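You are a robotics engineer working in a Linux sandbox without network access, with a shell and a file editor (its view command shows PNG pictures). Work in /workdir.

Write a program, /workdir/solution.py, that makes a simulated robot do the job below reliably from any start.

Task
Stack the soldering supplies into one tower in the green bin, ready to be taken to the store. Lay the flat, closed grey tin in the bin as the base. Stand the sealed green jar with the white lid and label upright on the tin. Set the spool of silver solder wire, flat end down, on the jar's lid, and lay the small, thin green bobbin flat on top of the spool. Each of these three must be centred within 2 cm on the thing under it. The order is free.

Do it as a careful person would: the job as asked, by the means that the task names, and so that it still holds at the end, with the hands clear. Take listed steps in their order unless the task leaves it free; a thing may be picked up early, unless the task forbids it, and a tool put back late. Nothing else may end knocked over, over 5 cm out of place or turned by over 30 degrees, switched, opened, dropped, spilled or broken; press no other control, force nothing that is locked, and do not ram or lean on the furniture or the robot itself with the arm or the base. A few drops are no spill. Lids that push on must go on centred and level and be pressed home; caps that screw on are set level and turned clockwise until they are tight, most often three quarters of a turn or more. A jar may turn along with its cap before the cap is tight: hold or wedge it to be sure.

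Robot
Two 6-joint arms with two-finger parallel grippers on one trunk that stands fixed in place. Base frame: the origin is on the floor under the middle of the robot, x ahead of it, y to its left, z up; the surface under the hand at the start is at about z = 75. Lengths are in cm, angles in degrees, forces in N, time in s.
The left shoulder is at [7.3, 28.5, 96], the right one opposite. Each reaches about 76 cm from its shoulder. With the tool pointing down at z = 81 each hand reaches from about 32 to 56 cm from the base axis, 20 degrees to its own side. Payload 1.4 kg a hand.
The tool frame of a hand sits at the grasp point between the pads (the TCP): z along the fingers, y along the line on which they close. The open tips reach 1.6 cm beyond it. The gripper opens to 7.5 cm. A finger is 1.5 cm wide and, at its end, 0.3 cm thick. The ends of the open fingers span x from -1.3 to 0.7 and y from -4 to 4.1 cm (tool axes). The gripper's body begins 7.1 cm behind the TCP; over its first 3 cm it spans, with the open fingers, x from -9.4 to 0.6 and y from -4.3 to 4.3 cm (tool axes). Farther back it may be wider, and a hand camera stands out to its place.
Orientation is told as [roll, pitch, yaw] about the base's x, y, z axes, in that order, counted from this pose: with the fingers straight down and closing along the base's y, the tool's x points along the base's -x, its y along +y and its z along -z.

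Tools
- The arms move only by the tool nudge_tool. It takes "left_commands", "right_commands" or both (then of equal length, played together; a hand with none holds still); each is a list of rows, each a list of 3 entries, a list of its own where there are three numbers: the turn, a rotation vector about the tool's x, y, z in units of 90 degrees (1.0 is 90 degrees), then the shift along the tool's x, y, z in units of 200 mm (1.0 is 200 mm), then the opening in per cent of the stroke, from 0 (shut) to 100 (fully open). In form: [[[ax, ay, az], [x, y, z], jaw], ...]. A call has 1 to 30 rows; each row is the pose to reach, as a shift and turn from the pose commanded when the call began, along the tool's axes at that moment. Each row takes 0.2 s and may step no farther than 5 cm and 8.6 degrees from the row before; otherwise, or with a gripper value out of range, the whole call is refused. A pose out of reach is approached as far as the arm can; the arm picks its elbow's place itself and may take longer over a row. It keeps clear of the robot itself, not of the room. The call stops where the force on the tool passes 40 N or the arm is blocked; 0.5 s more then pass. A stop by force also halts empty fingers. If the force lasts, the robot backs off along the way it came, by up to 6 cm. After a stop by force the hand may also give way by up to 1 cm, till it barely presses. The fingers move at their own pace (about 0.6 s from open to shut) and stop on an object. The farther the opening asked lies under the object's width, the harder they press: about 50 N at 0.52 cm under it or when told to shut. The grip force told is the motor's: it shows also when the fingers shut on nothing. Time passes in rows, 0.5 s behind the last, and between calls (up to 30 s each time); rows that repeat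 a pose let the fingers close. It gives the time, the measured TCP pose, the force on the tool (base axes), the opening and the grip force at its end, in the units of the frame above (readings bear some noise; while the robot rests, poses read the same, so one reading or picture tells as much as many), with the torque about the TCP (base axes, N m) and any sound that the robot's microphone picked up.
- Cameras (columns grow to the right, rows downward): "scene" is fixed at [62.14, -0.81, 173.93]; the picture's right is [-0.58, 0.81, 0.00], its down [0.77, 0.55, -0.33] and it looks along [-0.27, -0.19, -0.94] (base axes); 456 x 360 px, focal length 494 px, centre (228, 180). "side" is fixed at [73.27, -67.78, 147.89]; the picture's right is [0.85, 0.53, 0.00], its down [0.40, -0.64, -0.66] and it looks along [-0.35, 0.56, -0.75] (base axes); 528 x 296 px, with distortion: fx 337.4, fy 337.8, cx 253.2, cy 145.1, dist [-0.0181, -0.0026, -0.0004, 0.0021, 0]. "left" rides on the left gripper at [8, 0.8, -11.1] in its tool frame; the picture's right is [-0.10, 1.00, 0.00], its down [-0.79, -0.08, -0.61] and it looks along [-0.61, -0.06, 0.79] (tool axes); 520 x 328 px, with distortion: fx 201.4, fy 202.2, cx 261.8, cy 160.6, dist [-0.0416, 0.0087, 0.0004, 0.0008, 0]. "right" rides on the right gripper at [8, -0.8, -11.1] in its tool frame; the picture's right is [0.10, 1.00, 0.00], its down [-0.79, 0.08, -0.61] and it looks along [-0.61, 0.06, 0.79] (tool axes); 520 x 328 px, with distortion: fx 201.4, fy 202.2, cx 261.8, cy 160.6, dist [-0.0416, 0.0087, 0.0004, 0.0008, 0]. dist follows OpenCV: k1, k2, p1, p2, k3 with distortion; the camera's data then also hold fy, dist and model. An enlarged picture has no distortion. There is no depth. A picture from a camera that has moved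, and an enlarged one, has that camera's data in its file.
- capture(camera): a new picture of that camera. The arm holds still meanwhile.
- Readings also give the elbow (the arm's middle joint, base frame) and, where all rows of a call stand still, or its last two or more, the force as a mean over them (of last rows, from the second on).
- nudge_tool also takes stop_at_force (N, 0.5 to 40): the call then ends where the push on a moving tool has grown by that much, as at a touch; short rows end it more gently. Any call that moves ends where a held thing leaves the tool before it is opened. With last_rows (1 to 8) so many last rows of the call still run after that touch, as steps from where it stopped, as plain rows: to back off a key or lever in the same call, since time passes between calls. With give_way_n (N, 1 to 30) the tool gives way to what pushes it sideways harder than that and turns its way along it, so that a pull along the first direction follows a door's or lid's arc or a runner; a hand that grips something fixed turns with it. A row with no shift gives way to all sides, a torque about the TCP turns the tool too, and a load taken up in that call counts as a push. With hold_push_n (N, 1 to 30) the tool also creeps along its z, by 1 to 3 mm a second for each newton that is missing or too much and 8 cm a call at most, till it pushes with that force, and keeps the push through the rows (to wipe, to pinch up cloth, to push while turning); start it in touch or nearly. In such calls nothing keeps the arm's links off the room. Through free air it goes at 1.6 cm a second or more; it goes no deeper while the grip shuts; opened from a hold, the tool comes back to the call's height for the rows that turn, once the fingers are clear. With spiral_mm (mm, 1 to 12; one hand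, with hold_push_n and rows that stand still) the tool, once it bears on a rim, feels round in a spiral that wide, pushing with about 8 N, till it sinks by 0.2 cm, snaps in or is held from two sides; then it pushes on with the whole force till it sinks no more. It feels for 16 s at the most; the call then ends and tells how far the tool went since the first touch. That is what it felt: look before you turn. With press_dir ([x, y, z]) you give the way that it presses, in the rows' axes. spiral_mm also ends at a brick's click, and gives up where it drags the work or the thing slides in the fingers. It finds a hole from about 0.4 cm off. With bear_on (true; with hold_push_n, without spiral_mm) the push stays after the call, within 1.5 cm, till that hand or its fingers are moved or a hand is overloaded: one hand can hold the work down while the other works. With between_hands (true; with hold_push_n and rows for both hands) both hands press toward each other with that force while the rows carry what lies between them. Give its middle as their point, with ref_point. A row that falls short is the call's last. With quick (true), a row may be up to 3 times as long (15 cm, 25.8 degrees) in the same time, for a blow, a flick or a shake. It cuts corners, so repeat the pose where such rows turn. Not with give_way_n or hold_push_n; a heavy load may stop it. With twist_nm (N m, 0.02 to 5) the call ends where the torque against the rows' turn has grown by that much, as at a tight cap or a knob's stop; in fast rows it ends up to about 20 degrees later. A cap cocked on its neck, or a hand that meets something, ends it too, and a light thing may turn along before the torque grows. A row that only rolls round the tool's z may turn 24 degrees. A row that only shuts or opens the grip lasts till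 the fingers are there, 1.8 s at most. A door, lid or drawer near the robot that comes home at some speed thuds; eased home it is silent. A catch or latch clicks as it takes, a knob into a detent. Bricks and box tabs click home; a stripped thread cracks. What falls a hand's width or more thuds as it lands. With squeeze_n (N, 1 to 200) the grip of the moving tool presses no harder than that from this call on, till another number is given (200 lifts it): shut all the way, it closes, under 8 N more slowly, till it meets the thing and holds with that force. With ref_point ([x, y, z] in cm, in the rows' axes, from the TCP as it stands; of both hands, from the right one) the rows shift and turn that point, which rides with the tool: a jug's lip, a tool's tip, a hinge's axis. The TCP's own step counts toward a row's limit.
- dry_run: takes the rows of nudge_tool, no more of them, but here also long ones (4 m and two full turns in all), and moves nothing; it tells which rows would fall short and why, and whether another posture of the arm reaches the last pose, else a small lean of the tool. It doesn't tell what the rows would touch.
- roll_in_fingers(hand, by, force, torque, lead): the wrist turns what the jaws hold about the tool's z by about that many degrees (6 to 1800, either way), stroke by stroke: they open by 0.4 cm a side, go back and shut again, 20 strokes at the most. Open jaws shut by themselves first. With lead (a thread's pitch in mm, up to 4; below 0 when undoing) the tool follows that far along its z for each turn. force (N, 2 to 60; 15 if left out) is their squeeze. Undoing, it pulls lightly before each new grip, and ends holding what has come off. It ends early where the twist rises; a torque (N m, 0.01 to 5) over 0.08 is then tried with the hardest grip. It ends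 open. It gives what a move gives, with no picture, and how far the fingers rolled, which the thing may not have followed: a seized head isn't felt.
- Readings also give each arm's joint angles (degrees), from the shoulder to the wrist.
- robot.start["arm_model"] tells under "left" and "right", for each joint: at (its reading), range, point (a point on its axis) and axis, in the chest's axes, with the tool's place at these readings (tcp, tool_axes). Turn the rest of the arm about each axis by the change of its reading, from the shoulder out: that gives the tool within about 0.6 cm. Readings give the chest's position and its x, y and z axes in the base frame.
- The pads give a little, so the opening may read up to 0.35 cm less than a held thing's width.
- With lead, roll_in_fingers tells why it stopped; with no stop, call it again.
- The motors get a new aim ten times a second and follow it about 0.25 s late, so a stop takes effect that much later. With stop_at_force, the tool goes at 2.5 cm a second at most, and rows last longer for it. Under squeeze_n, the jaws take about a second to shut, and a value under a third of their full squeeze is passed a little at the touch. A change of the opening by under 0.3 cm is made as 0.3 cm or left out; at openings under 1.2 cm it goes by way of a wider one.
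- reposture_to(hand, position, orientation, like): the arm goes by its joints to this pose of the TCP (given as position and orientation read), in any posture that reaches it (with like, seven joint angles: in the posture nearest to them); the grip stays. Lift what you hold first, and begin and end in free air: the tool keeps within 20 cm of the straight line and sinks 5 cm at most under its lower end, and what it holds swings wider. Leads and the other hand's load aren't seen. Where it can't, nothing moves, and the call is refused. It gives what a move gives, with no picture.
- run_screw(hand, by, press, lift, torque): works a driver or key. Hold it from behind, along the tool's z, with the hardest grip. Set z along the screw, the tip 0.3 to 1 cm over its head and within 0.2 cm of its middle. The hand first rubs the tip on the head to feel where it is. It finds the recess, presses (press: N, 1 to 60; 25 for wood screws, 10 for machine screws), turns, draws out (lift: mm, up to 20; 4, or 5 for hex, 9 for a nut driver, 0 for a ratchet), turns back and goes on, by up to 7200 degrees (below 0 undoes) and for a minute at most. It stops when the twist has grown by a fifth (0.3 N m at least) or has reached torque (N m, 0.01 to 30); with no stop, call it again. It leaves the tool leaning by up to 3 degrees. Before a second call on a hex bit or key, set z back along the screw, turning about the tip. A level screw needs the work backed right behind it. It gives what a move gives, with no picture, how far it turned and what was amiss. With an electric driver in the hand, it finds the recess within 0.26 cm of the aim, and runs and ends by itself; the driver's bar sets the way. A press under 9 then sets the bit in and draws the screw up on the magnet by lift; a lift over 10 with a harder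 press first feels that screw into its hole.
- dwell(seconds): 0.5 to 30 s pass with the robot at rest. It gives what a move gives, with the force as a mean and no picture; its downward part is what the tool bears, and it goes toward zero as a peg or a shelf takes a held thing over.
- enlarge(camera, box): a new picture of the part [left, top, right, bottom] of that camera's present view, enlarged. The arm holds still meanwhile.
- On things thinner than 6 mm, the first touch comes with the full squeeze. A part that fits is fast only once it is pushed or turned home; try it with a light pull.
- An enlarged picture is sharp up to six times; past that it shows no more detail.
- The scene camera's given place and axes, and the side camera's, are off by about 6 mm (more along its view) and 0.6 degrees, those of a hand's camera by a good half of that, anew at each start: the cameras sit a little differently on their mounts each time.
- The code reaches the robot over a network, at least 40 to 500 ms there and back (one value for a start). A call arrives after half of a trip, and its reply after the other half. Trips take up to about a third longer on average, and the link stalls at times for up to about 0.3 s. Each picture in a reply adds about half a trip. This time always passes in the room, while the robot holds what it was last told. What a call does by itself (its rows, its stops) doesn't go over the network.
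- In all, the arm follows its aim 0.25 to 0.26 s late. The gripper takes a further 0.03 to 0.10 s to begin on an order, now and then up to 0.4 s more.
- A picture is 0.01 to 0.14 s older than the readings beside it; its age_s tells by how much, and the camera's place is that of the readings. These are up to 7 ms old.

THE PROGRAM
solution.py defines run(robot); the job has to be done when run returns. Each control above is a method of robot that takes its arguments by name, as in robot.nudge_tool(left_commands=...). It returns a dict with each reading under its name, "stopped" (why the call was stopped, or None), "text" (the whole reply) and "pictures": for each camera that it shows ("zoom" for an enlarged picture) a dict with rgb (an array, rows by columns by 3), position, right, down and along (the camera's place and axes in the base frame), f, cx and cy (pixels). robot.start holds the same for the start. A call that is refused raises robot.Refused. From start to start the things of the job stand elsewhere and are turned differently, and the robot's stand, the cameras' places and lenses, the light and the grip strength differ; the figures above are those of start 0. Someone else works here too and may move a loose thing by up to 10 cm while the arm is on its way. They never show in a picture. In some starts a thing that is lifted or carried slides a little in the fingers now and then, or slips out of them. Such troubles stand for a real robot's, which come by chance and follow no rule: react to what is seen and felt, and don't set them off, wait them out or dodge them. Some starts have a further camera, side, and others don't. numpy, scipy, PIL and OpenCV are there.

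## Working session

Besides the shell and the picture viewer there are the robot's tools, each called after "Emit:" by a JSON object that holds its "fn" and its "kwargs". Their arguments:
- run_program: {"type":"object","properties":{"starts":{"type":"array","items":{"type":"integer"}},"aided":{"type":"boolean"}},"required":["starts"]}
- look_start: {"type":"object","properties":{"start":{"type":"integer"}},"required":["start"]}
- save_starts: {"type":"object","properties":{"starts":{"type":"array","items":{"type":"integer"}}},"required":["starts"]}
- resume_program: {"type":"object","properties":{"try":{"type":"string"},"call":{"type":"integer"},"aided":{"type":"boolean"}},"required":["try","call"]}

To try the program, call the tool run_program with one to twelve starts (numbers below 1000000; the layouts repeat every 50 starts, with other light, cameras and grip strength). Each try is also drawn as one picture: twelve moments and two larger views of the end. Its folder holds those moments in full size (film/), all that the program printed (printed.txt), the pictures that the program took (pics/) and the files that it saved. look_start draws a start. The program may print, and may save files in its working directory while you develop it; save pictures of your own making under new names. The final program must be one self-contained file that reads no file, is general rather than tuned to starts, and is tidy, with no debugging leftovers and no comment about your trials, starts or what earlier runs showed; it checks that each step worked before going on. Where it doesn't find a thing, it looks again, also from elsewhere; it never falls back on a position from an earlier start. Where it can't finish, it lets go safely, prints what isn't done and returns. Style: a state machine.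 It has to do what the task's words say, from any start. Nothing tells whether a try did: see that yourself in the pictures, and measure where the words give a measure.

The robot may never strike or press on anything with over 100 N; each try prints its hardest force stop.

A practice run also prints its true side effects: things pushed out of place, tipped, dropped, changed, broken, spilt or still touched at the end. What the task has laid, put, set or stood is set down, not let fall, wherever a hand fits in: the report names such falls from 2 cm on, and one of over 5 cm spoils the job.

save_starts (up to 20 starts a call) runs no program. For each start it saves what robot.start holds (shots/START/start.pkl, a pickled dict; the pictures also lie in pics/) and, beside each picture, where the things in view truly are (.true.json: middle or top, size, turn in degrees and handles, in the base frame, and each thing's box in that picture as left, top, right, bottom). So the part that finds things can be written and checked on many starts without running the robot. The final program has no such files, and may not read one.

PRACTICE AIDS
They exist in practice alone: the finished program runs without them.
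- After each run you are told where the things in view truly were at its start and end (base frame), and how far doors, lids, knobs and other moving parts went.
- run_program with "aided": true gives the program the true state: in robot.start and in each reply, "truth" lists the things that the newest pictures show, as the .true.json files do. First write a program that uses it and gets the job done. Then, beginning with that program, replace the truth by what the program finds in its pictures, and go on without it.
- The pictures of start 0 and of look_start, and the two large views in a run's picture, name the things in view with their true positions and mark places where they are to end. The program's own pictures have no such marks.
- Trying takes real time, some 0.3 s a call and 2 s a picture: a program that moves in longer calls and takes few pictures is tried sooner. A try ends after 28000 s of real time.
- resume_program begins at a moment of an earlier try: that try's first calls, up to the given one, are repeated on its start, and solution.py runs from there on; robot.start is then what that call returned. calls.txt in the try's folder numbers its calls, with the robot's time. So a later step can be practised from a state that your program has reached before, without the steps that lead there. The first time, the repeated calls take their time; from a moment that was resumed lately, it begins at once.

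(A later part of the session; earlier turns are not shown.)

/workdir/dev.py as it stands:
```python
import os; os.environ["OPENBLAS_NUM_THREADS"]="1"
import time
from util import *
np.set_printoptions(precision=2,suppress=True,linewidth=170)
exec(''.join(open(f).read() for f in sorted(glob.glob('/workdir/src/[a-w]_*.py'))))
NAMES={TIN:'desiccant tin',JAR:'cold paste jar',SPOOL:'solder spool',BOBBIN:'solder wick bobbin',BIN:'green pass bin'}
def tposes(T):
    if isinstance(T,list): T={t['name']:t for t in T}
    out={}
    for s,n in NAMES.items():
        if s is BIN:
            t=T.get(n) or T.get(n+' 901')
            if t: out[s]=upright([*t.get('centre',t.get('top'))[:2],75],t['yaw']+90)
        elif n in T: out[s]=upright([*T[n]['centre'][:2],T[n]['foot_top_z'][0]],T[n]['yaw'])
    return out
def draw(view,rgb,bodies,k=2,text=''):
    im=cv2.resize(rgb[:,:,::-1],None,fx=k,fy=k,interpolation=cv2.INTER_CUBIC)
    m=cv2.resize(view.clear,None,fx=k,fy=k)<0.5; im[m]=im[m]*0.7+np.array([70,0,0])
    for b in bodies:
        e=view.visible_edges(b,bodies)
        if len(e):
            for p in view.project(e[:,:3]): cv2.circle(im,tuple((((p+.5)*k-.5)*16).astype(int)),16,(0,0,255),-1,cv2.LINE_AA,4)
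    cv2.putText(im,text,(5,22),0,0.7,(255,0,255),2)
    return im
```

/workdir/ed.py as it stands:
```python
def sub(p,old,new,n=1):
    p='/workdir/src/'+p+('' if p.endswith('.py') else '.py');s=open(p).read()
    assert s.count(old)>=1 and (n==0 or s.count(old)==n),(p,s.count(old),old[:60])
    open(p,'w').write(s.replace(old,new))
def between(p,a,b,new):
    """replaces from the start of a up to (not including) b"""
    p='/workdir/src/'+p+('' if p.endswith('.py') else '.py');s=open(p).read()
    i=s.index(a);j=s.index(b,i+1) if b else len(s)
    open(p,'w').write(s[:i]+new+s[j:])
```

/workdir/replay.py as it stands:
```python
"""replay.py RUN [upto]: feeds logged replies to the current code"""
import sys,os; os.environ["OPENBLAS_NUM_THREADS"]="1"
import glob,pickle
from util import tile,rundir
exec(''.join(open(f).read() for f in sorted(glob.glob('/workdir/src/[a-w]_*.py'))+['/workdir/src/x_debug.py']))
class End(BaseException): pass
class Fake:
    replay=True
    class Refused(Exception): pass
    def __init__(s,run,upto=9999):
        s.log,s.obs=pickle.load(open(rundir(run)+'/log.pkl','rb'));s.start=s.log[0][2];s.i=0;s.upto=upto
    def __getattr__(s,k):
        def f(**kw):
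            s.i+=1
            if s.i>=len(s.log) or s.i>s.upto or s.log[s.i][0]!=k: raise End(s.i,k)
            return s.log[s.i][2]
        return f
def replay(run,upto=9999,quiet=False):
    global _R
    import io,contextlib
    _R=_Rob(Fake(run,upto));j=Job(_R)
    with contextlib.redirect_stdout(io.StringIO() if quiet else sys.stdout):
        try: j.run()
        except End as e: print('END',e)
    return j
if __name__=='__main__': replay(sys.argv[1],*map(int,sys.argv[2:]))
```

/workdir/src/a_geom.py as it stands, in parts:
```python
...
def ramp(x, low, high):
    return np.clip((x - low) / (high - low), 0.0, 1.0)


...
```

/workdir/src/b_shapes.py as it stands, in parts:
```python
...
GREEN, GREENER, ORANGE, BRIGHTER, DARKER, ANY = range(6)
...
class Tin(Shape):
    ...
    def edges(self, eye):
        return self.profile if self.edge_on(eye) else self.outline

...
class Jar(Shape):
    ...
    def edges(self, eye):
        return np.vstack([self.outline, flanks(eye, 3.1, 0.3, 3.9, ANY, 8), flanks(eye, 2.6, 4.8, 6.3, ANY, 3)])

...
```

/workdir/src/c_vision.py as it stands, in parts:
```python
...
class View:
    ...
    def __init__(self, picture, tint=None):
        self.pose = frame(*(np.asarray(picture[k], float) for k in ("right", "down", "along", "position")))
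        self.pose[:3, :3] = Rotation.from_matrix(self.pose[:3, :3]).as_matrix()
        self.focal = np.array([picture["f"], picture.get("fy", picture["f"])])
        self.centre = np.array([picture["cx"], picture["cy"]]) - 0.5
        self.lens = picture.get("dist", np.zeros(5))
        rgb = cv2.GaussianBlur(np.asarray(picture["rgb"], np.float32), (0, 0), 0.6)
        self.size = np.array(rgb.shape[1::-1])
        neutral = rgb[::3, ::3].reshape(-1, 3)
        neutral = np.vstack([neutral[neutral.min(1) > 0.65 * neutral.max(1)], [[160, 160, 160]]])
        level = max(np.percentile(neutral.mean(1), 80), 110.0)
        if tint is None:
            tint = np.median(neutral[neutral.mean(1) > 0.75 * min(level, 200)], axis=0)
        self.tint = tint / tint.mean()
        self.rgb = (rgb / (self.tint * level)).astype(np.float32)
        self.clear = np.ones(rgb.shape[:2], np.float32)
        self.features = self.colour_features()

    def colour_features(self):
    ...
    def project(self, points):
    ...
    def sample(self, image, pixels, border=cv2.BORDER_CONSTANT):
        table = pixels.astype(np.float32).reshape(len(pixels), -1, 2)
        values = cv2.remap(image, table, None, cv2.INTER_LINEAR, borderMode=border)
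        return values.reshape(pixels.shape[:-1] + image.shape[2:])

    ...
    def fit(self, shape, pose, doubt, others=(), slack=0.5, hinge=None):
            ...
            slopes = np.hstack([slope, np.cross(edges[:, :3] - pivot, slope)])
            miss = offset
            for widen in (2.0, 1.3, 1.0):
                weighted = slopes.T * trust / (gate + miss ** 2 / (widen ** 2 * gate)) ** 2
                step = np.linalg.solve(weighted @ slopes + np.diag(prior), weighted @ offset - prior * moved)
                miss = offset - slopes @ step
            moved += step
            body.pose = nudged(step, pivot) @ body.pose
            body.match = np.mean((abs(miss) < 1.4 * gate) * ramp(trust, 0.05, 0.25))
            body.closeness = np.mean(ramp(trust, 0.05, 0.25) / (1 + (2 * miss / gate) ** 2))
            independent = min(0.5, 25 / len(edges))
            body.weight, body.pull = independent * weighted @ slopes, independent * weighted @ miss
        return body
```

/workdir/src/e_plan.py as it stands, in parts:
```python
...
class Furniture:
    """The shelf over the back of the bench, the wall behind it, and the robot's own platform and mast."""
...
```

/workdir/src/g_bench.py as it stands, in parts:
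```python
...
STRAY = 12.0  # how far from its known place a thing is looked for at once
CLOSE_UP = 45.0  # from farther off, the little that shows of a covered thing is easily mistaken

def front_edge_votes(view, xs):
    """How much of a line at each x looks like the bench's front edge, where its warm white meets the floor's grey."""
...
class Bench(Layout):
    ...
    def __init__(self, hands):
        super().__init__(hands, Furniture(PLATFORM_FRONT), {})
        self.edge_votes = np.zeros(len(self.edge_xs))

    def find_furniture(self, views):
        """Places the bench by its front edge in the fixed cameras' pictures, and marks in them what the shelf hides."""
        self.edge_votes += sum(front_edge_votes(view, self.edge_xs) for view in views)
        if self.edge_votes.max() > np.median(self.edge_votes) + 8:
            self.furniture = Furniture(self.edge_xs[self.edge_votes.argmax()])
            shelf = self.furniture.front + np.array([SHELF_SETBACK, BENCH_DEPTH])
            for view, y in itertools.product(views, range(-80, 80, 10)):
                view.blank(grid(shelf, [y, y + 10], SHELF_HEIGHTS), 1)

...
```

```bash
cd /workdir && cat src/a_geom.py | sed -n 1,60p; cat src/b_shapes.py
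```

```text
"""Stacks the tin, the jar, the spool and the bobbin into one tower in the green bin.

The things are found by fitting their known shapes to the pictures, which also tell where the hands truly are.
A planner picks each move from the layout as last seen, and a state machine carries it out and checks it.
"""
import contextlib
import dataclasses
import enum
import functools
import itertools

import cv2
import numpy as np
from scipy.sparse.csgraph import dijkstra
from scipy.spatial.distance import cdist
from scipy.spatial.transform import Rotation

# ---------------------------------------------------------------------------
# Geometry (cm, degrees; poses are 4 x 4 matrices in the base frame)
# ---------------------------------------------------------------------------

BENCH_Z = 75.0
UP = np.array([0.0, 0.0, 1.0])
TWIST_UNITS = np.repeat([1.0, np.pi / 180], 3)


def unit(v):
    return v / np.maximum(np.linalg.norm(v, axis=-1, keepdims=True), 1e-9)


def dot(a, b):
    return (a * b).sum(-1)


def wrap(angle, period=360.0):
    return (angle + period / 2) % period - period / 2


def ramp(x, low, high):
    return np.clip((x - low) / (high - low), 0.0, 1.0)


def heading(yaw):
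    a = np.radians(yaw)
    return np.stack([np.cos(a), np.sin(a), np.zeros_like(a)], -1)


def frame(x, y, z, origin):
    """Pose(s) from three axes and an origin."""
    top = np.stack(np.broadcast_arrays(x, y, z, origin), -1)
    pose = np.zeros(top.shape[:-2] + (4, 4))
    pose[..., :3, :] = top
    pose[..., 3, 3] = 1.0
    return pose


def upright(origin, yaw=0.0):
    yaw = np.asarray(yaw, float)
    return frame(heading(yaw), heading(yaw + 90), UP, np.asarray(origin, float))



# ---------------------------------------------------------------------------
# Shapes of the things (each in its own frame, origin in the middle of its foot)
# ---------------------------------------------------------------------------


class Box:
    def __init__(self, low, high):
        self.middle = (np.array(low, float) + high) / 2
        self.half = (np.array(high, float) - low) / 2

    def distance(self, points):
        d = np.abs(points - self.middle) - self.half
        x, y, z = d[..., 0], d[..., 1], d[..., 2]
        outside = np.sqrt(np.maximum(x, 0) ** 2 + np.maximum(y, 0) ** 2 + np.maximum(z, 0) ** 2)
        return outside + np.minimum(np.maximum(np.maximum(x, y), z), 0)

    def hides(self, eye, points):
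        way = points - eye + 1e-9
        a = (self.middle - self.half + 0.04 - eye) / way
        b = (self.middle + self.half - 0.04 - eye) / way
        enter, leave = np.minimum(a, b).max(1), np.maximum(a, b).min(1)
        return np.maximum(enter, 0) < np.minimum(leave, 1)


class Cylinder:
    def __init__(self, radius, low, high):
        self.radius, self.low, self.high = radius, low, high

    def distance(self, points):
        r = np.hypot(points[..., 0], points[..., 1]) - self.radius
        z = np.maximum(self.low - points[..., 2], points[..., 2] - self.high)
        return np.hypot(np.maximum(r, 0), np.maximum(z, 0)) + np.minimum(np.maximum(r, z), 0)

    def hides(self, eye, points):
        way = points - eye + 1e-9
        a, b = (way[:, :2] ** 2).sum(1), way[:, :2] @ eye[:2]
        root = np.sqrt(np.maximum(b * b - a * (eye[:2] @ eye[:2] - (self.radius - 0.04) ** 2), 0))
        ends = (np.array([[self.low + 0.04], [self.high - 0.04]]) - eye[2]) / way[:, 2]
        enter = np.maximum((-b - root) / a, ends.min(0))
        leave = np.minimum((-b + root) / a, ends.max(0))
        return np.maximum(enter, 0) < np.minimum(leave, 1)


class Placed:
    """A solid at a pose."""

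    def __init__(self, solid, pose):
        self.solid, self.pose = solid, pose

    def distance(self, points):
        return self.solid.distance(local(self.pose, points))

    def hides(self, eye, points):
        return self.solid.hides(local(self.pose, eye), local(self.pose, points))


# What the picture shows on the inner side of an edge.
GREEN, GREENER, ORANGE, BRIGHTER, DARKER, ANY = range(6)


def edge_rows(points, along, outward, kind):
    """Edge samples as rows of [point, direction of the edge, way to its outer side, kind]."""
    columns = np.broadcast_arrays(points, along, np.asarray(outward, float))
    return np.column_stack([*columns, np.full(len(points), kind)])


def edges_at(pose, edges):
    turn = pose[:3, :3].T
    return np.column_stack([carry(pose, edges[:, :3]), edges[:, 3:6] @ turn, edges[:, 6:9] @ turn, edges[:, 9]])


def line(a, b, outward, kind, count):
    a, b = np.array(a, float), np.array(b, float)
    part = (np.arange(count)[:, None] + 0.8) / (count + 0.6)
    return edge_rows(a + part * (b - a), unit(b - a), outward, kind)


def circle(radius, z, kind, count, outward=None, x=0.0):
    yaws = np.arange(count) * 360.0 / count
    spokes = heading(yaws)
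    outward = spokes if outward is None else outward
    return edge_rows(radius * spokes + [x, 0, z], heading(yaws + 90), outward, kind)


def rectangle(half_x, half_y, z, kind, spacing, spread=1.0, rise=0.0, x=0.0):
    sides = []
    for s in (-1, 1):
        sides.append(line([x + s * half_x, -half_y, z], [x + s * half_x, half_y, z],
                          [s * spread, 0, rise], kind, round(2 * half_y / spacing)))
        sides.append(line([x - half_x, s * half_y, z], [x + half_x, s * half_y, z],
                          [0, s * spread, rise], kind, round(2 * half_x / spacing)))
    return np.vstack(sides)


def flanks(eye, radius, low, high, kind, count):
    """The two lines at which an upright cylinder turns out of sight."""
    bearing = np.degrees(np.arctan2(eye[1], eye[0]))
    aside = np.degrees(np.arccos(min(1.0, radius / np.hypot(eye[0], eye[1]))))
    spokes = heading(np.array([bearing - aside, bearing + aside]))
    return np.vstack([line(radius * s + low * UP, radius * s + high * UP, s, kind, count) for s in spokes])


def end_rim(eye, radius, z, end, kind):
    """The rim of a cylinder's lower or upper end (-1, 1), less the part where both that end and the side show."""
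    rim = circle(radius, z, kind, 40, end * UP)
    return rim[~(facing(rim, eye) & facing(circle(radius, z, kind, 40), eye))]


def facing(edges, eye):
    return dot(eye - edges[:, :3], edges[:, 6:9]) > 0


def rings(*rows):
    """Points round the circles of each (radius, z)."""
    return np.vstack([radius * heading(np.arange(0.0, 360, 60 / radius)) + z * UP for radius, z in rows])


def drum(radius, height):
    """Small spheres round both rims of a cylinder."""
    ring = (radius - 0.35) * heading(np.arange(0.0, 360, 36))
    return np.vstack([np.column_stack([ring + z * UP, np.full(10, 0.45)]) for z in (0.45, height - 0.45)])


class Shape:
    """Sizes: `width` between the jaws, `radius` over all, `period` of the looks in yaw."""

    anchor = 0.0  # how far along x the middle of its plainest mark lies
    search = (0.25, 3, 8)  # cell (cm), cells tried round a rough find, step in yaw
    tip = 0.0  # height of the fingertips over its foot when it is gripped
    weight = 0.3  # N
    round = False  # whether it can be gripped at any yaw
    twin = None  # the same thing toppled, or stood up again

    @property
    def widths(self):
        return [self.width]

    def edge_on(self, eye):
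        """Whether its top is seen at so low an angle that glare hides its colours."""
        return eye[2] - self.height < 0.33 * np.hypot(eye[0], eye[1])

    def turn_to(self, pose, other):
        """The least turn in yaw that makes it look at one pose as it does at the other."""
        return wrap(yaw_of(other) - yaw_of(pose), self.period) if self.period else 0.0


class Tin(Shape):
    name, height, width, radius, period, anchor = "tin", 1.4, 5.5, 5.7, 360, 2.6
    solids = [Box([-5, -2.75, 0.28], [5, 2.75, 1.12]), Box([-4.72, -2.47, 0], [4.72, 2.47, 1.4])]
    spheres = grid([-4.4, -2.2, 0, 2.2, 4.4], [-2.15, 0, 2.15], [0.7], [0.7])
    outline = np.vstack([circle(1.3, 1.4, ORANGE, 28, x=2.6),
                         rectangle(2.25, 1.5, 1.4, BRIGHTER, 0.6, x=-2.2),
                         rectangle(4.72, 2.47, 1.4, ANY, 0.7),
                         rectangle(5.0, 2.75, 1.12, ANY, 0.9)])
    profile = np.vstack([rectangle(5 - inset, 2.75 - inset, z, ANY, 0.7)
                         for inset, z in ((0.28, 0), (0, 0.28), (0, 1.12), (0.28, 1.4))]
                        + [circle(1.3, 1.4, ANY, 12, x=2.6)])

    def edges(self, eye):
        return self.profile if self.edge_on(eye) else self.outline

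    def pattern(self, x, y):
        """How the top looks from above: (feature, where it shows, how little it may count)."""
        dot = np.hypot(x - 2.6, y)
        top = (abs(x) < 4.7) & (abs(y) < 2.4)
        return [("orange", dot < 1.1, 0.0), ("pale", top & (dot > 1.7) & (dot < 2.6), -0.6),
                ("busy", (abs(x + 2.2) < 2.0) & (abs(y) < 1.2), 0.5), ("pale", top & (x < 0), 0.3)]


class Jar(Shape):
    name, height, width, radius, period, tip, weight = "jar", 6.3, 6.2, 3.1, 0, 1.7, 5.4
    round = True
    spheres = drum(3.1, 6.3)
    solids = [Cylinder(3.1, 0.2, 4.0), Cylinder(2.6, 0, 6.3)]
    outline = np.vstack([circle(2.6, 6.3, BRIGHTER, 48), circle(2.6, 4.8, BRIGHTER, 36, -UP),
                         circle(3.1, 0.75, GREEN, 24, UP), circle(2.92, 0.0, GREEN, 36, -UP)])
    skin = [("near green", rings((1.4, 0), (2.6, 0), (3.1, 0.4)), -0.5), ("busy", rings((2.6, 4.7)), 0.4),
            ("marked", rings((3.1, 1.6), (3.1, 2.6), (3.1, 3.6)), 0.2), ("pale", rings((2.6, 5.6), (1.8, 6.3)), -0.5)]

    def edges(self, eye):
        return np.vstack([self.outline, flanks(eye, 3.1, 0.3, 3.9, ANY, 8), flanks(eye, 2.6, 4.8, 6.3, ANY, 3)])

    def edges_lying(self, eye):
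        edges = self.edges(eye)
        return np.vstack([edges[edges[:, 2] > 0], end_rim(eye, 3.0, 0.08, -1, GREEN), circle(2.6, 4.5, GREEN, 24, UP)])

    def pattern(self, x, y):
        r = np.hypot(x, y)
        return [("white", r < 2.3, -1.0), ("smooth", r < 1.7, 0.0), ("marked", (r > 2.7) & (r < 3.7), 0.3)]


class Reel(Shape):
    """A green disc with a white label in its middle."""

    period, round = 180, True

    def pattern(self, x, y):
        r = np.hypot(x, y)
        off_label = np.maximum(abs(x) - self.label[0], abs(y) - self.label[1])
        return [("green", (r < self.radius - 0.1) & (off_label > 0.2), -0.5), ("not green", off_label < -0.1, -0.2),
                ("not green", abs(r - self.radius - 0.5) < 0.25, 0.6)]


class Spool(Reel):
    name, height, width, radius, label, tip, weight = "spool", 4.0, 5.8, 2.93, (1.8, 1.0), 1.2, 2.7
    spheres = drum(2.93, 4.0)
    solids = [Cylinder(2.93, 0, 0.26), Cylinder(2.63, 0, 4.0), Cylinder(2.93, 3.74, 4.0)]
    side = np.vstack([circle(2.93, 3.74, GREEN, 48, -UP), circle(2.63, 0.26, GREEN, 30, UP),
                      circle(2.93, 0.0, GREEN, 36, -UP)])
    top = np.vstack([circle(2.93, 4.0, GREEN, 48), rectangle(1.8, 1.0, 4.0, GREEN, 0.45, -1.0)])
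    skin = [("near green", rings((1.5, 0), (2.6, 0), (2.93, 0.13)), 0.1), ("near green", rings((0.5, 0)), 0.3),
            ("near green", rings((2.6, 4), (2.93, 3.87)), 0.1), ("pale", rings((0.5, 4)), 0.3),
            ("not green", rings((2.63, 1), (2.63, 2), (2.63, 3)), 0.0)]

    def edges(self, eye):
        top = circle(2.93, 4.0, ANY, 30) if self.edge_on(eye) else far_rim_only(self.top, eye, 4.0, 2.9)
        return np.vstack([top, self.side, flanks(eye, 2.63, 0.26, 3.74, ANY, 6)])

    def edges_lying(self, eye):
        return np.vstack([flanks(eye, 2.63, 0.26, 3.74, ANY, 6)]
                         + [end_rim(eye, 2.93, 2 + 2 * end, end, GREEN) for end in (-1, 1)]
                         + [circle(2.93 if end * (eye[2] - 2) > 2 else 2.63, 2 + 1.74 * end, GREEN, 30, -end * UP)
                            for end in (-1, 1)])


class Bobbin(Reel):
    name, height, width, radius, label = "bobbin", 0.9, 4.3, 2.15, (1.2, 0.9)
    spheres = drum(2.15, 0.9)
    solids = [Cylinder(2.15, 0, 0.9)]
    side = circle(2.15, 0.0, GREEN, 48, -UP)
    top = np.vstack([circle(2.15, 0.9, GREEN, 48), rectangle(1.2, 0.9, 0.9, GREEN, 0.35, -1.0)])

    def edges(self, eye):
        top = circle(2.15, 0.9, ANY, 30) if self.edge_on(eye) else far_rim_only(self.top, eye, 0.9, 2.1)
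        return np.vstack([top, self.side])


def far_rim_only(edges, eye, z, radius):
    """Leaves out the near part of a top rim, where green meets green."""
    on_rim = (abs(edges[:, 2] - z) < 0.01) & (np.hypot(edges[:, 0], edges[:, 1]) > radius)
    return edges[~(on_rim & facing(edges, eye))]


class Toppled(Shape):
    """A round thing on its side, with its top toward x."""

    period = 360

    def __init__(self, twin):
        self.twin, twin.twin = twin, self
        self.name, self.width, self.weight = f"toppled {twin.name}", twin.width, twin.weight
        self.height, self.radius, self.tip = 2 * twin.radius, np.hypot(twin.radius, twin.height / 2), twin.radius - 1.6
        self.lie = frame(-UP, [0, 1, 0], [1, 0, 0], [-twin.height / 2, 0, twin.radius])  # the twin's frame in this one
        self.solids = [Placed(solid, self.lie) for solid in twin.solids]
        self.spheres = np.column_stack([carry(self.lie, twin.spheres[:, :3]), twin.spheres[:, 3]])

    @property
    def widths(self):
        return [self.width, self.twin.height]

    def edges(self, eye):
        return edges_at(self.lie, self.twin.edges_lying(local(self.lie, eye)))


class Bin(Shape):
    name, height, width, radius, period = "bin", 6.0, 0.8, 12.7, 180
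    floor, inner, search, tip = 0.4, np.array([9.6, 7.1]), (0.5, 10, 5), 3.9
    spheres = grid(np.linspace(-9, 9, 8), np.linspace(-6.9, 6.9, 7), [1.0], [1.0])
    solids = [Box([-10, -7.5, 0], [-9.6, 7.5, 6]), Box([9.6, -7.5, 0], [10, 7.5, 6]),
              Box([-10, -7.5, 0], [10, -7.1, 6]), Box([-10, 7.1, 0], [10, 7.5, 6]),
              Box([-10, -7.9, 5.3], [10, -7.1, 5.8]), Box([-10, 7.1, 5.3], [10, 7.9, 5.8])]
    rim = np.vstack([line([s * 10, -7.5, 6], [s * 10, 7.5, 6], [s, 0, 0], GREENER, 22) for s in (-1, 1)]
                    + [line([-10, s * 7.9, 5.8], [10, s * 7.9, 5.8], [0, s, 0], GREENER, 28) for s in (-1, 1)])
    outline = np.vstack([rectangle(10, 7.5, 0, GREENER, 0.9, 0.0, -1.0), rectangle(9.6, 7.1, 6, ANY, 1.2)])

    def edges(self, eye):
        rim = self.rim.copy()
        behind_wall = (rim[:, 2] < 6) & (eye[2] - 6 < 0.5 * abs(eye[1] - rim[:, 1]))
        rim[behind_wall, 1:3] *= [7.5 / 7.9, 6 / 5.8]
        return np.vstack([rim[~facing(rim, eye)], self.outline])

    def pattern(self, x, y):
        out = np.maximum(abs(x) - 10, abs(y) - 7.9)
        return [("green", (out < -0.2) & (out > -1.2), -1.0), ("green", out < 0, 0.3),
                ("not green", (out > 0.2) & (out < 1.0), 0.35)]


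class Tray(Shape):
    """The black tray of transformers, which is only to be kept clear of."""

    name, height, radius, period, search = "tray", 2.5, 16.2, 180, (0.8, 8, 6)
    solids = [Box([-13.4, -9, 0], [13.4, 9, 2.5]), Box([-8, -4, 0], [8, 4, 5.0])]
    outline = rectangle(13.2, 9.0, 2.5, DARKER, 1.2)

    def edges(self, eye):
        return self.outline

    def pattern(self, x, y):
        out = np.maximum(abs(x) - 13.2, abs(y) - 9)
        return [("dark", (out < -0.4) & (out > -3), -1.0), ("pale", (out > 0.4) & (out < 1.6), 0.1),
                ("yellow", (abs(x) < 6) & (abs(y) < 3), 0.05)]


class Fingers(Shape):
    """The open fingers as their own camera sees them, in the tool's frame."""

    solids = []
    backs = np.array([[0.62, 4.15, 0.3], [0.62, 4.28, -0.4], [0.62, 4.52, -1.5], [0.62, 4.9, -2.42],
                      [0.62, 5.38, -3.46], [0.62, 5.77, -4.4]])
    pads = np.array([[-0.62, 3.75, 1.39], [-1.69, 3.75, 0.33], [-2.4, 3.75, -0.36], [-3.62, 3.75, -1.9]])
    ends = np.array([[0.55, 3.75, 1.6], [-0.45, 3.75, 1.55]])

    def edges(self, eye):
        return np.vstack([line(a * [1, side, 1], b * [1, side, 1], [0, side * outward, 0], DARKER, 6)
                          for chain, outward in ((self.backs, 1), (self.pads, -1), (self.ends, -1))
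                          for a, b in zip(chain, chain[1:]) for side in (-1, 1)])


TIN, JAR, SPOOL, BOBBIN, BIN, TRAY, FINGERS = Tin(), Jar(), Spool(), Bobbin(), Bin(), Tray(), Fingers()
TOWER, TOPPLED = [TIN, JAR, SPOOL, BOBBIN], [Toppled(JAR), Toppled(SPOOL)]
LOOSE = TOWER + TOPPLED
```

```bash
cd /workdir && ls runs | tail -50; cat rshow.py show.py util.py sm.sh ends.py
```

```text
023_start8833
023_start9938
024_start20100
024_start20251
024_start20402
024_start20554
024_start20705
024_start20856
024_start21008
024_start21159
024_start21310
024_start21461
024_start21613
024_start21764
025_start20705
025_start21461
026_start20705
026_start21461
026_start305
026_start311
026_start355
026_start361
027_start20705
027_start8833
028_start30015
028_start30167
028_start30318
028_start30469
028_start30620
028_start30772
028_start30923
028_start31074
028_start31226
028_start31377
028_start31528
028_start31681
029_start31681
029_start331
030_start31681
031_start31681
032_start31681
033_start31681
034_start37
034_start401
034_start405
034_start419
034_start421
034_start422
034_start431
034_start435
"""rshow.py RUN call...: replays with current code, draws what was fitted"""
import sys,os
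exec(open('replay.py').read().replace("if __name__","if 0 and __name__"))
import cv2
def draw(view,rgb,bodies,k=2,text=''):
    im=cv2.resize(rgb[:,:,::-1],None,fx=k,fy=k,interpolation=cv2.INTER_CUBIC)
    m=cv2.resize(view.clear,None,fx=k,fy=k)<0.5; im[m]=im[m]*0.7+np.array([70,0,0])
    for b in bodies:
        e=view.visible_edges(b,bodies)
        if len(e):
            for p in view.project(e[:,:3]): cv2.circle(im,tuple((((p+.5)*k-.5)*16).astype(int)),16,(0,0,255),-1,cv2.LINE_AA,4)
    return im
ns=list(map(int,sys.argv[2:]));j=replay(sys.argv[1],max(ns),True);log=_R.log
S={s.name:s for s in [*LOOSE,BIN,TRAY]}
ims=[];K=float(os.environ.get('K',1.5 if len(sys.argv)<7 else 1.1))
for n in ns:
    pic=list(log[n][2]['pictures'].values())[0];v=View(pic);B=[]
    for o in _OBS:
        if o[0]==n:
            v.pose=o[1];v.clear=np.unpackbits(o[2])[:v.clear.size].reshape(v.clear.shape).astype(np.float32);B=[Body(S[a],p) for a,p,c in o[3]]
    im=draw(v,pic['rgb'],B,K)
    if 'CROP' in os.environ: x0,y0,x1,y1=(np.array(eval(os.environ['CROP']))*K).astype(int);im=im[y0:y1,x0:x1].copy()
    cv2.putText(im,str(n),(5,22),0,0.7,(255,0,255),2);ims.append(im)
cv2.imwrite('pics/a.png',tile(ims,int(os.environ.get('N',1 if len(ims)==1 else 2 if len(ims)<5 else 3))))
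"""show.py RUN call...: draws what was fitted; CROP=x0,y0,x1,y1 K=zoom"""
from dev import *
import sys
log,obs=pickle.load(open(rundir(sys.argv[1])+'/log.pkl','rb'))
S={s.name:s for s in [*LOOSE,BIN,TRAY]}
ims=[];K=float(os.environ.get('K',1.5 if len(sys.argv)<7 else 1.1))
for n in map(int,sys.argv[2:]):
    pic=list(log[n][2]['pictures'].values())[0];v=View(pic);B=[]
    for o in obs:
        if o[0]==n:
            v.pose=o[1];v.clear=np.unpackbits(o[2])[:v.clear.size].reshape(v.clear.shape).astype(np.float32);B=[Body(S[a],p) for a,p,c in o[3]]
    im=draw(v,pic['rgb'],B,K)
    if 'CROP' in os.environ: x0,y0,x1,y1=(np.array(eval(os.environ['CROP']))*K).astype(int);im=im[y0:y1,x0:x1].copy()
    cv2.putText(im,str(n),(5,22),0,0.7,(255,0,255),2);ims.append(im)
cv2.imwrite('pics/a.png',tile(ims,int(os.environ.get('N',1 if len(ims)==1 else 2 if len(ims)<5 else 3))))
import pickle, json, glob, numpy as np
def load(s): return pickle.load(open(f'shots/{s}/start.pkl','rb'))
def truth(s):
    T={}
    for f in sorted(glob.glob(f'shots/{s}/pics/*.true.json')):
        for t in json.load(open(f))['things']:
            k=t['name']
            c=t.get('centre',t.get('top'))
            while k in T and T[k].get('centre',T[k].get('top'))!=c: k+='+'
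            T.setdefault(k,t)
    return T
import cv2
def proj(p,X):
    d=np.asarray(X,float)-p['position']; z=d@p['along']
    x=(d@p['right'])/z; y=(d@p['down'])/z
    if 'dist' in p:
        k1,k2,p1,p2,k3=p['dist']; r=x*x+y*y; g=1+k1*r+k2*r*r+k3*r**3
        x,y=x*g+2*p1*x*y+p2*(r+2*x*x), y*g+p1*(r+2*y*y)+2*p2*x*y
    return np.stack([np.where(z>0,p['cx']+p['f']*x,-1e4),p['cy']+p.get('fy',p['f'])*y],-1)
def ortho(p,z,x0=0,x1=110,y0=-80,y1=80,s=3):
    xs=np.arange(x1,x0,-1/s);ys=np.arange(y1,y0,-1/s)
    X,Y=np.meshgrid(xs,ys,indexing='ij')
    uv=proj(p,np.stack([X,Y,X*0+z],-1)).astype(np.float32)
    return cv2.remap(p['rgb'],uv[...,0]-.5,uv[...,1]-.5,cv2.INTER_LINEAR)[:,:,::-1].copy()
def tile(ims,n):
    h,w=ims[0].shape[:2]
    ims=[cv2.resize(i,(w,h)) for i in ims]
    while len(ims)%n: ims.append(np.zeros_like(ims[0]))
    return np.vstack([np.hstack(ims[i:i+n]) for i in range(0,len(ims),n)])
def rundir(r):
    import glob
    a,_,b=str(r).partition('/');return glob.glob('/workdir/runs/%03d_start%s'%(int(a),b or '*'))[0]
#!/bin/sh
# summary of runs: sm.sh 011 [start]
for d in runs/$1_start${2:-*}; do echo "== $d"; grep -vE "^  #|^\[(check|inspect)" $d/debug.txt | sed -E 's/ +/ /g; s/\. / /g; s/\.\]/]/g; s/\[choose -> APPROACH\] //; s/ cpu=[0-9]+//; s/ hand,//; s/set it on the tower/STACK/; s/put it down at a better place/RELAY/; s/push it to where it can be gripped/RAKE/; s/slide it along the bench/SLIDE/' | awk '/(STACK|RELAY|RAKE|SLIDE)$/{printf "%s ",$0;next}{print}' | cut -c1-${W:-210}; done
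import sys,glob
from PIL import Image,ImageDraw
ds=sorted(glob.glob('runs/%s_start*'%sys.argv[1]),key=lambda d:int(d.split('start')[1]))
W,H=507,400
im=Image.new('RGB',(W*4,H*((len(ds)+3)//4)))
for i,d in enumerate(ds):
    ps=sorted(p for p in glob.glob(d+'/pics/*.png') if 'left' in p.split('/')[-1] or 'right' in p.split('/')[-1])
    a=Image.open(ps[-1]).convert('RGB').crop((100,0,420,252)).resize((W,H));ImageDraw.Draw(a).text((4,4),d.split('_')[1]+' '+ps[-1].split('/')[-1],fill=(255,0,0))
    im.paste(a,(W*(i%4),H*(i//4)))
im.save('pics/ends_%s.png'%sys.argv[1])
```

```bash
cd /workdir && python3 replay.py 34/419 58 > /tmp/before419.txt; cat > t_e.py <<'EOF'
from ed import *
sub('g_bench','''        self.edge_votes = np.zeros(len(self.edge_xs))
''','''        self.edge_strength = 0.0  # how plainly the bench's front edge has shown at best
''')
sub('g_bench','''        self.edge_votes += sum(front_edge_votes(view, self.edge_xs) for view in views)
        if self.edge_votes.max() > np.median(self.edge_votes) + 8:
            self.furniture = Furniture(self.edge_xs[self.edge_votes.argmax()])
''','''        votes = sum(front_edge_votes(view, self.edge_xs) for view in views)
        strength = votes.max() - np.median(votes)
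        if strength > max(self.edge_strength, PLAIN_EDGE):
            self.furniture, self.edge_strength = Furniture(self.edge_xs[votes.argmax()]), strength
        if self.edge_strength:
''')
sub('g_bench','''CLOSE_UP = 45.0''','''PLAIN_EDGE = 15.0  # so many cm of the bench's front edge must show
CLOSE_UP = 45.0''')
sub('c_vision','''        self.clear = np.ones(rgb.shape[:2], np.float32)
''','''        self.clear = np.ones(rgb.shape[:2], np.float32)
        self.burnt = cv2.erode(ramp(rgb.min(2), 243, 251), np.ones((3, 3)))  # where white on white cannot show
''')
sub('c_vision','''            body.match = np.mean((abs(miss) < 1.4 * gate) * ramp(trust, 0.05, 0.25))
            body.closeness = np.mean(ramp(trust, 0.05, 0.25) / (1 + (2 * miss / gate) ** 2))
''','''            plain = ramp(trust, 0.05, 0.25)
            hit = plain * (abs(miss) < 1.4 * gate)
            excused = np.isin(edges[:, 9], [BRIGHTER, ANY]) * self.sample(self.burnt, self.project(edges[:, :3]))
            due = np.sum(1 - 0.7 * excused * (1 - hit))
            body.match, body.closeness = hit.sum() / due, np.sum(plain / (1 + (2 * miss / gate) ** 2)) / due
''')
EOF
python3 t_e.py && python3 replay.py 34/419 58 > /tmp/after419.txt; diff /tmp/before419.txt /tmp/after419.txt | cut -c1-260
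```

```text
4c4
<   #4 look [ 0.3  0.4 -0.3] [-0.4  0.2 -0. ] bin? m0.44 s1.0 | tin m0.84 s1.0 e-0.1,-0.6 | jar m0.65 s1.0 e-0.1,-0.8 | bob m0.95 s1.0 e-0.2,-0.7 | spo m0.64 s1.0 e-0.2,-0.8 | tra m0.80 s1.0
---
>   #4 look [ 0.3  0.4 -0.3] [-0.4  0.2 -0. ] bin? m0.44 s1.0 | tin m0.84 s1.0 e-0.1,-0.6 | jar m0.68 s1.0 e-0.1,-0.8 | bob m0.95 s1.0 e-0.2,-0.7 | spo m0.64 s1.0 e-0.2,-0.8 | tra m0.80 s1.0
9,10c9,10
<   #9 look [-0.3 -1.  -0.1] [-0.6  1.8  0. ] bin m0.93 s0.8 e-0.0,-0.6 | tin m0.87 s1.0 e-0.0,-0.7 | jar m0.62 s0.8 e-0.2,-0.8 | bob m0.97 s1.0 e-0.2,-0.5 | spo m0.83 s1.0 e+0.0,-0.7 | tra m0.80 s0.5
< [survey -> CHOOSE] t=21 cpu=3 front 16.2 bin[64.3  4.4 75. ] tin[ 65.5 -24.8  75. ] jar[46.1  2.2 75. ] bob[ 48.6 -13.5  75. ] spo[39.7 11.6 75. ] tra[57.6 37.7 75. ] mounts [[8.03, 0.58, -11.06], [7.82, -0.4, -11.24]]
---
>   #9 look [-0.3 -1.  -0.1] [-0.6  1.8  0. ] bin m0.93 s0.8 e-0.0,-0.6 | tin m0.87 s1.0 e-0.0,-0.7 | jar m0.68 s0.8 e-0.2,-0.8 | bob m0.97 s1.0 e-0.2,-0.5 | spo m0.83 s1.0 e+0.0,-0.7 | tra m0.80 s0.5
> [survey -> CHOOSE] t=21 cpu=4 front 16.2 bin[64.3  4.4 75. ] tin[ 65.5 -24.8  75. ] jar[46.1  2.2 75. ] bob[ 48.6 -13.5  75. ] spo[39.7 11.6 75. ] tra[57.6 37.7 75. ] mounts [[8.03, 0.58, -11.06], [7.82, -0.4, -11.24]]
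12c12
< [choose -> APPROACH] t=21 cpu=10 cost 1.2 take [40. 11. 78. 52. 20.  0.] leave [32. -0. 78. 50. 20.  0.]
---
> [choose -> APPROACH] t=21 cpu=9 cost 1.2 take [40. 11. 78. 52. 20.  0.] leave [32. -0. 78. 50. 20.  0.]
14c14
<   #11 look [ 0.3 -0.3 -0.2] [0.2 0.3 0.3] bin m0.91 s0.5 e-0.0,-0.7 | jar m0.79 s0.9 e-0.1,-0.6 | spo m0.92 s1.0 e-0.0,-0.5 | tra m0.81 s0.5
---
>   #11 look [ 0.3 -0.3 -0.2] [0.2 0.3 0.3] bin m0.91 s0.5 e-0.0,-0.7 | jar m0.85 s0.9 e-0.1,-0.6 | spo m0.92 s1.0 e-0.0,-0.5 | tra m0.81 s0.5
17c17
<   #14 look [ 0.  0. -0.] [ 0.1  0.1 -0.1] bin m0.95 s0.4 e+0.0,-0.7 | jar m0.80 s0.7 e-0.1,-0.6 | spo m0.91 s1.0 e-0.0,-0.5 | tra m0.92 s0.5
---
>   #14 look [ 0.  0. -0.] [ 0.1  0.1 -0.1] bin m0.95 s0.4 e+0.0,-0.7 | jar m0.88 s0.7 e-0.1,-0.6 | spo m0.91 s1.0 e-0.0,-0.5 | tra m0.92 s0.5
24c24
<   #21 look [-0.3  0.2  0.2] [0.3 0.  0.5] bin m0.95 s0.5 e+0.2,-0.7 | jar m0.71 s0.4 e+0.0,-0.6 | bob m0.95 s1.0 e-0.3,-0.5 | tra m0.89 s0.5 | HELD m0.95 tilt1 e+0.1,-0.8,-0.1 tt0
---
>   #21 look [-0.3  0.2  0.2] [0.3 0.  0.5] bin m0.95 s0.5 e+0.2,-0.7 | jar m0.72 s0.4 e+0.0,-0.6 | bob m0.95 s1.0 e-0.3,-0.5 | tra m0.89 s0.5 | HELD m0.95 tilt1 e+0.1,-0.8,-0.1 tt0
35c35
< [check -> CHOOSE] t=58 cpu=11 spo[32.  0. 75.]
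---
> [check -> CHOOSE] t=58 cpu=10 spo[32.  0. 75.]
39c39
<   #34 look [ 0.1  0.3 -0.1] [-1.1  0.3  0.4] bin m0.84 s0.7 e+0.1,-0.6 | jar m0.76 s1.0 e-0.0,-0.5 | tra m0.79 s0.7
---
>   #34 look [ 0.1  0.3 -0.1] [-1.1  0.3  0.4] bin m0.84 s0.7 e+0.1,-0.6 | jar m0.83 s1.0 e-0.0,-0.5 | tra m0.79 s0.7
42c42
<   #37 look [ 0. -0. -0.] [ 0.2 -0.1 -0.2] bin m0.90 s0.7 e+0.1,-0.5 | jar m0.77 s1.0 e+0.0,-0.5 | tra m0.55 s0.7
---
>   #37 look [ 0. -0. -0.] [ 0.2 -0.1 -0.2] bin m0.90 s0.7 e+0.1,-0.5 | jar m0.85 s1.0 e+0.0,-0.5 | tra m0.55 s0.7
49c49
<   #44 look [-0.2  0.2  0.2] [-0.3  0.2 -0.2] bin? m0.54 s0.3 e+0.1,-0.5 | tin m0.90 s1.0 e-0.1,-0.9 | bob m0.90 s1.0 e-0.3,-0.6 | tra m0.74 s0.5 | spo m0.90 s1.0 e-0.2,-0.5 | HELD m0.74 tilt1 e+0.0,-0.5,-0.1 tt0
---
>   #44 look [-0.2  0.2  0.2] [-0.3  0.2 -0.2] bin? m0.54 s0.3 e+0.1,-0.5 | tin m0.90 s1.0 e-0.1,-0.9 | bob m0.90 s1.0 e-0.3,-0.6 | tra m0.74 s0.5 | spo m0.90 s1.0 e-0.2,-0.5 | HELD m0.80 tilt1 e+0.0,-0.5,-0.1 tt0
52c52
<   #47 look [ 0.1 -0.1 -0. ] [ 0.3 -0.3 -0.1] bin? m0.00 s0.1 e+0.1,-0.5 | tin m0.78 s1.0 e-0.2,-0.9 | bob m0.87 s0.2 e-0.2,-0.6 | tra m0.61 s0.5 | spo m0.92 s1.0 e-0.3,-0.4 | HELD m0.82 tilt0 e-0.4,-0.4,+0.2 tt1
---
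>   #47 look [ 0.1 -0.1 -0. ] [ 0.3 -0.3 -0.1] bin? m0.00 s0.1 e+0.1,-0.5 | tin m0.78 s1.0 e-0.2,-0.9 | bob m0.87 s0.2 e-0.2,-0.6 | tra m0.61 s0.5 | spo m0.92 s1.0 e-0.3,-0.4 | HELD m0.88 tilt0 e-0.4,-0.4,+0.2 tt1
59,63c59,65
<   #55 look [-0.1 -0.   0.1] [-0.  -0.3 -0.1] bin m0.97 s1.0 e-0.0,-0.6 | tin m0.87 s1.0 e+0.1,-0.9 | bob m0.95 s1.0 e-0.2,-0.6 | tra m0.58 s0.5 | spo m0.93 s1.0 e-0.3,-0.5 | jar? m0.53 s1.0 e-0.6,-0.4
<   #56 r to(1) [ 30.6 -15.3  92.4  31.5   8.    0. ] err [-0.  -0.   0.1] 0.5 lead [ 0.1  0.1 -0.2] [-0.1  0.2 -0.2]
<   #57 look [-0.   0.   0.2] [0.4 0.  0.1] bin m0.94 s0.4 e+0.0,-0.6 | tin m0.89 s0.6 e+0.0,-0.8 | bob m0.94 s0.5 e-0.2,-0.6 | spo m0.69 s0.8 e-0.2,-0.5 | jar? m0.32 s1.0 e-0.6,-0.4
< CHECK: the jar is not where it was expected
< END (59, 'nudge_tool')
---
>   #55 look [-0.1  0.   0. ] [ 0.  -0.4 -0.2] bin m0.97 s1.0 e-0.0,-0.6 | tin m0.87 s1.0 e+0.0,-0.8 | bob m0.95 s1.0 e-0.2,-0.6 | tra m0.58 s0.5 | spo m0.93 s1.0 e-0.2,-0.5 | jar m0.68 s1.0 e-0.5,-0.5
> [check -> CHOOSE] t=94 cpu=17 jar[ 35.8 -12.2  75. ]
> right hand, bin: slide it along the bench
> [choose -> APPROACH] t=94 cpu=22 cost 9.4 take [57. 11. 80.  4. 56.  0.] leave [42. 11. 80.  4. 56.  0.]
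>   #56 r to(1) [54.2  8.9 86.4  3.6 56.   0. ] err [-23.6 -24.2   6. ] 55.3 lead [-0.1  0.1 -0.5] [-0.5  0.   0.1]
>   #57 look [-0.   0.   0.2] [0.4 0.  0.1] bin m0.94 s0.4 e+0.0,-0.6 | tin m0.89 s0.6 e+0.0,-0.8 | bob m0.94 s0.5 e-0.2,-0.5 | spo m0.69 s0.8 e-0.2,-0.5 | jar? m0.46 s1.0 e-0.5,-0.5
> END (58, 'nudge_tool')
```

```bash
cd /workdir && K=1.6 python3 rshow.py 34/419 55 57
```

```text
(no output)
```

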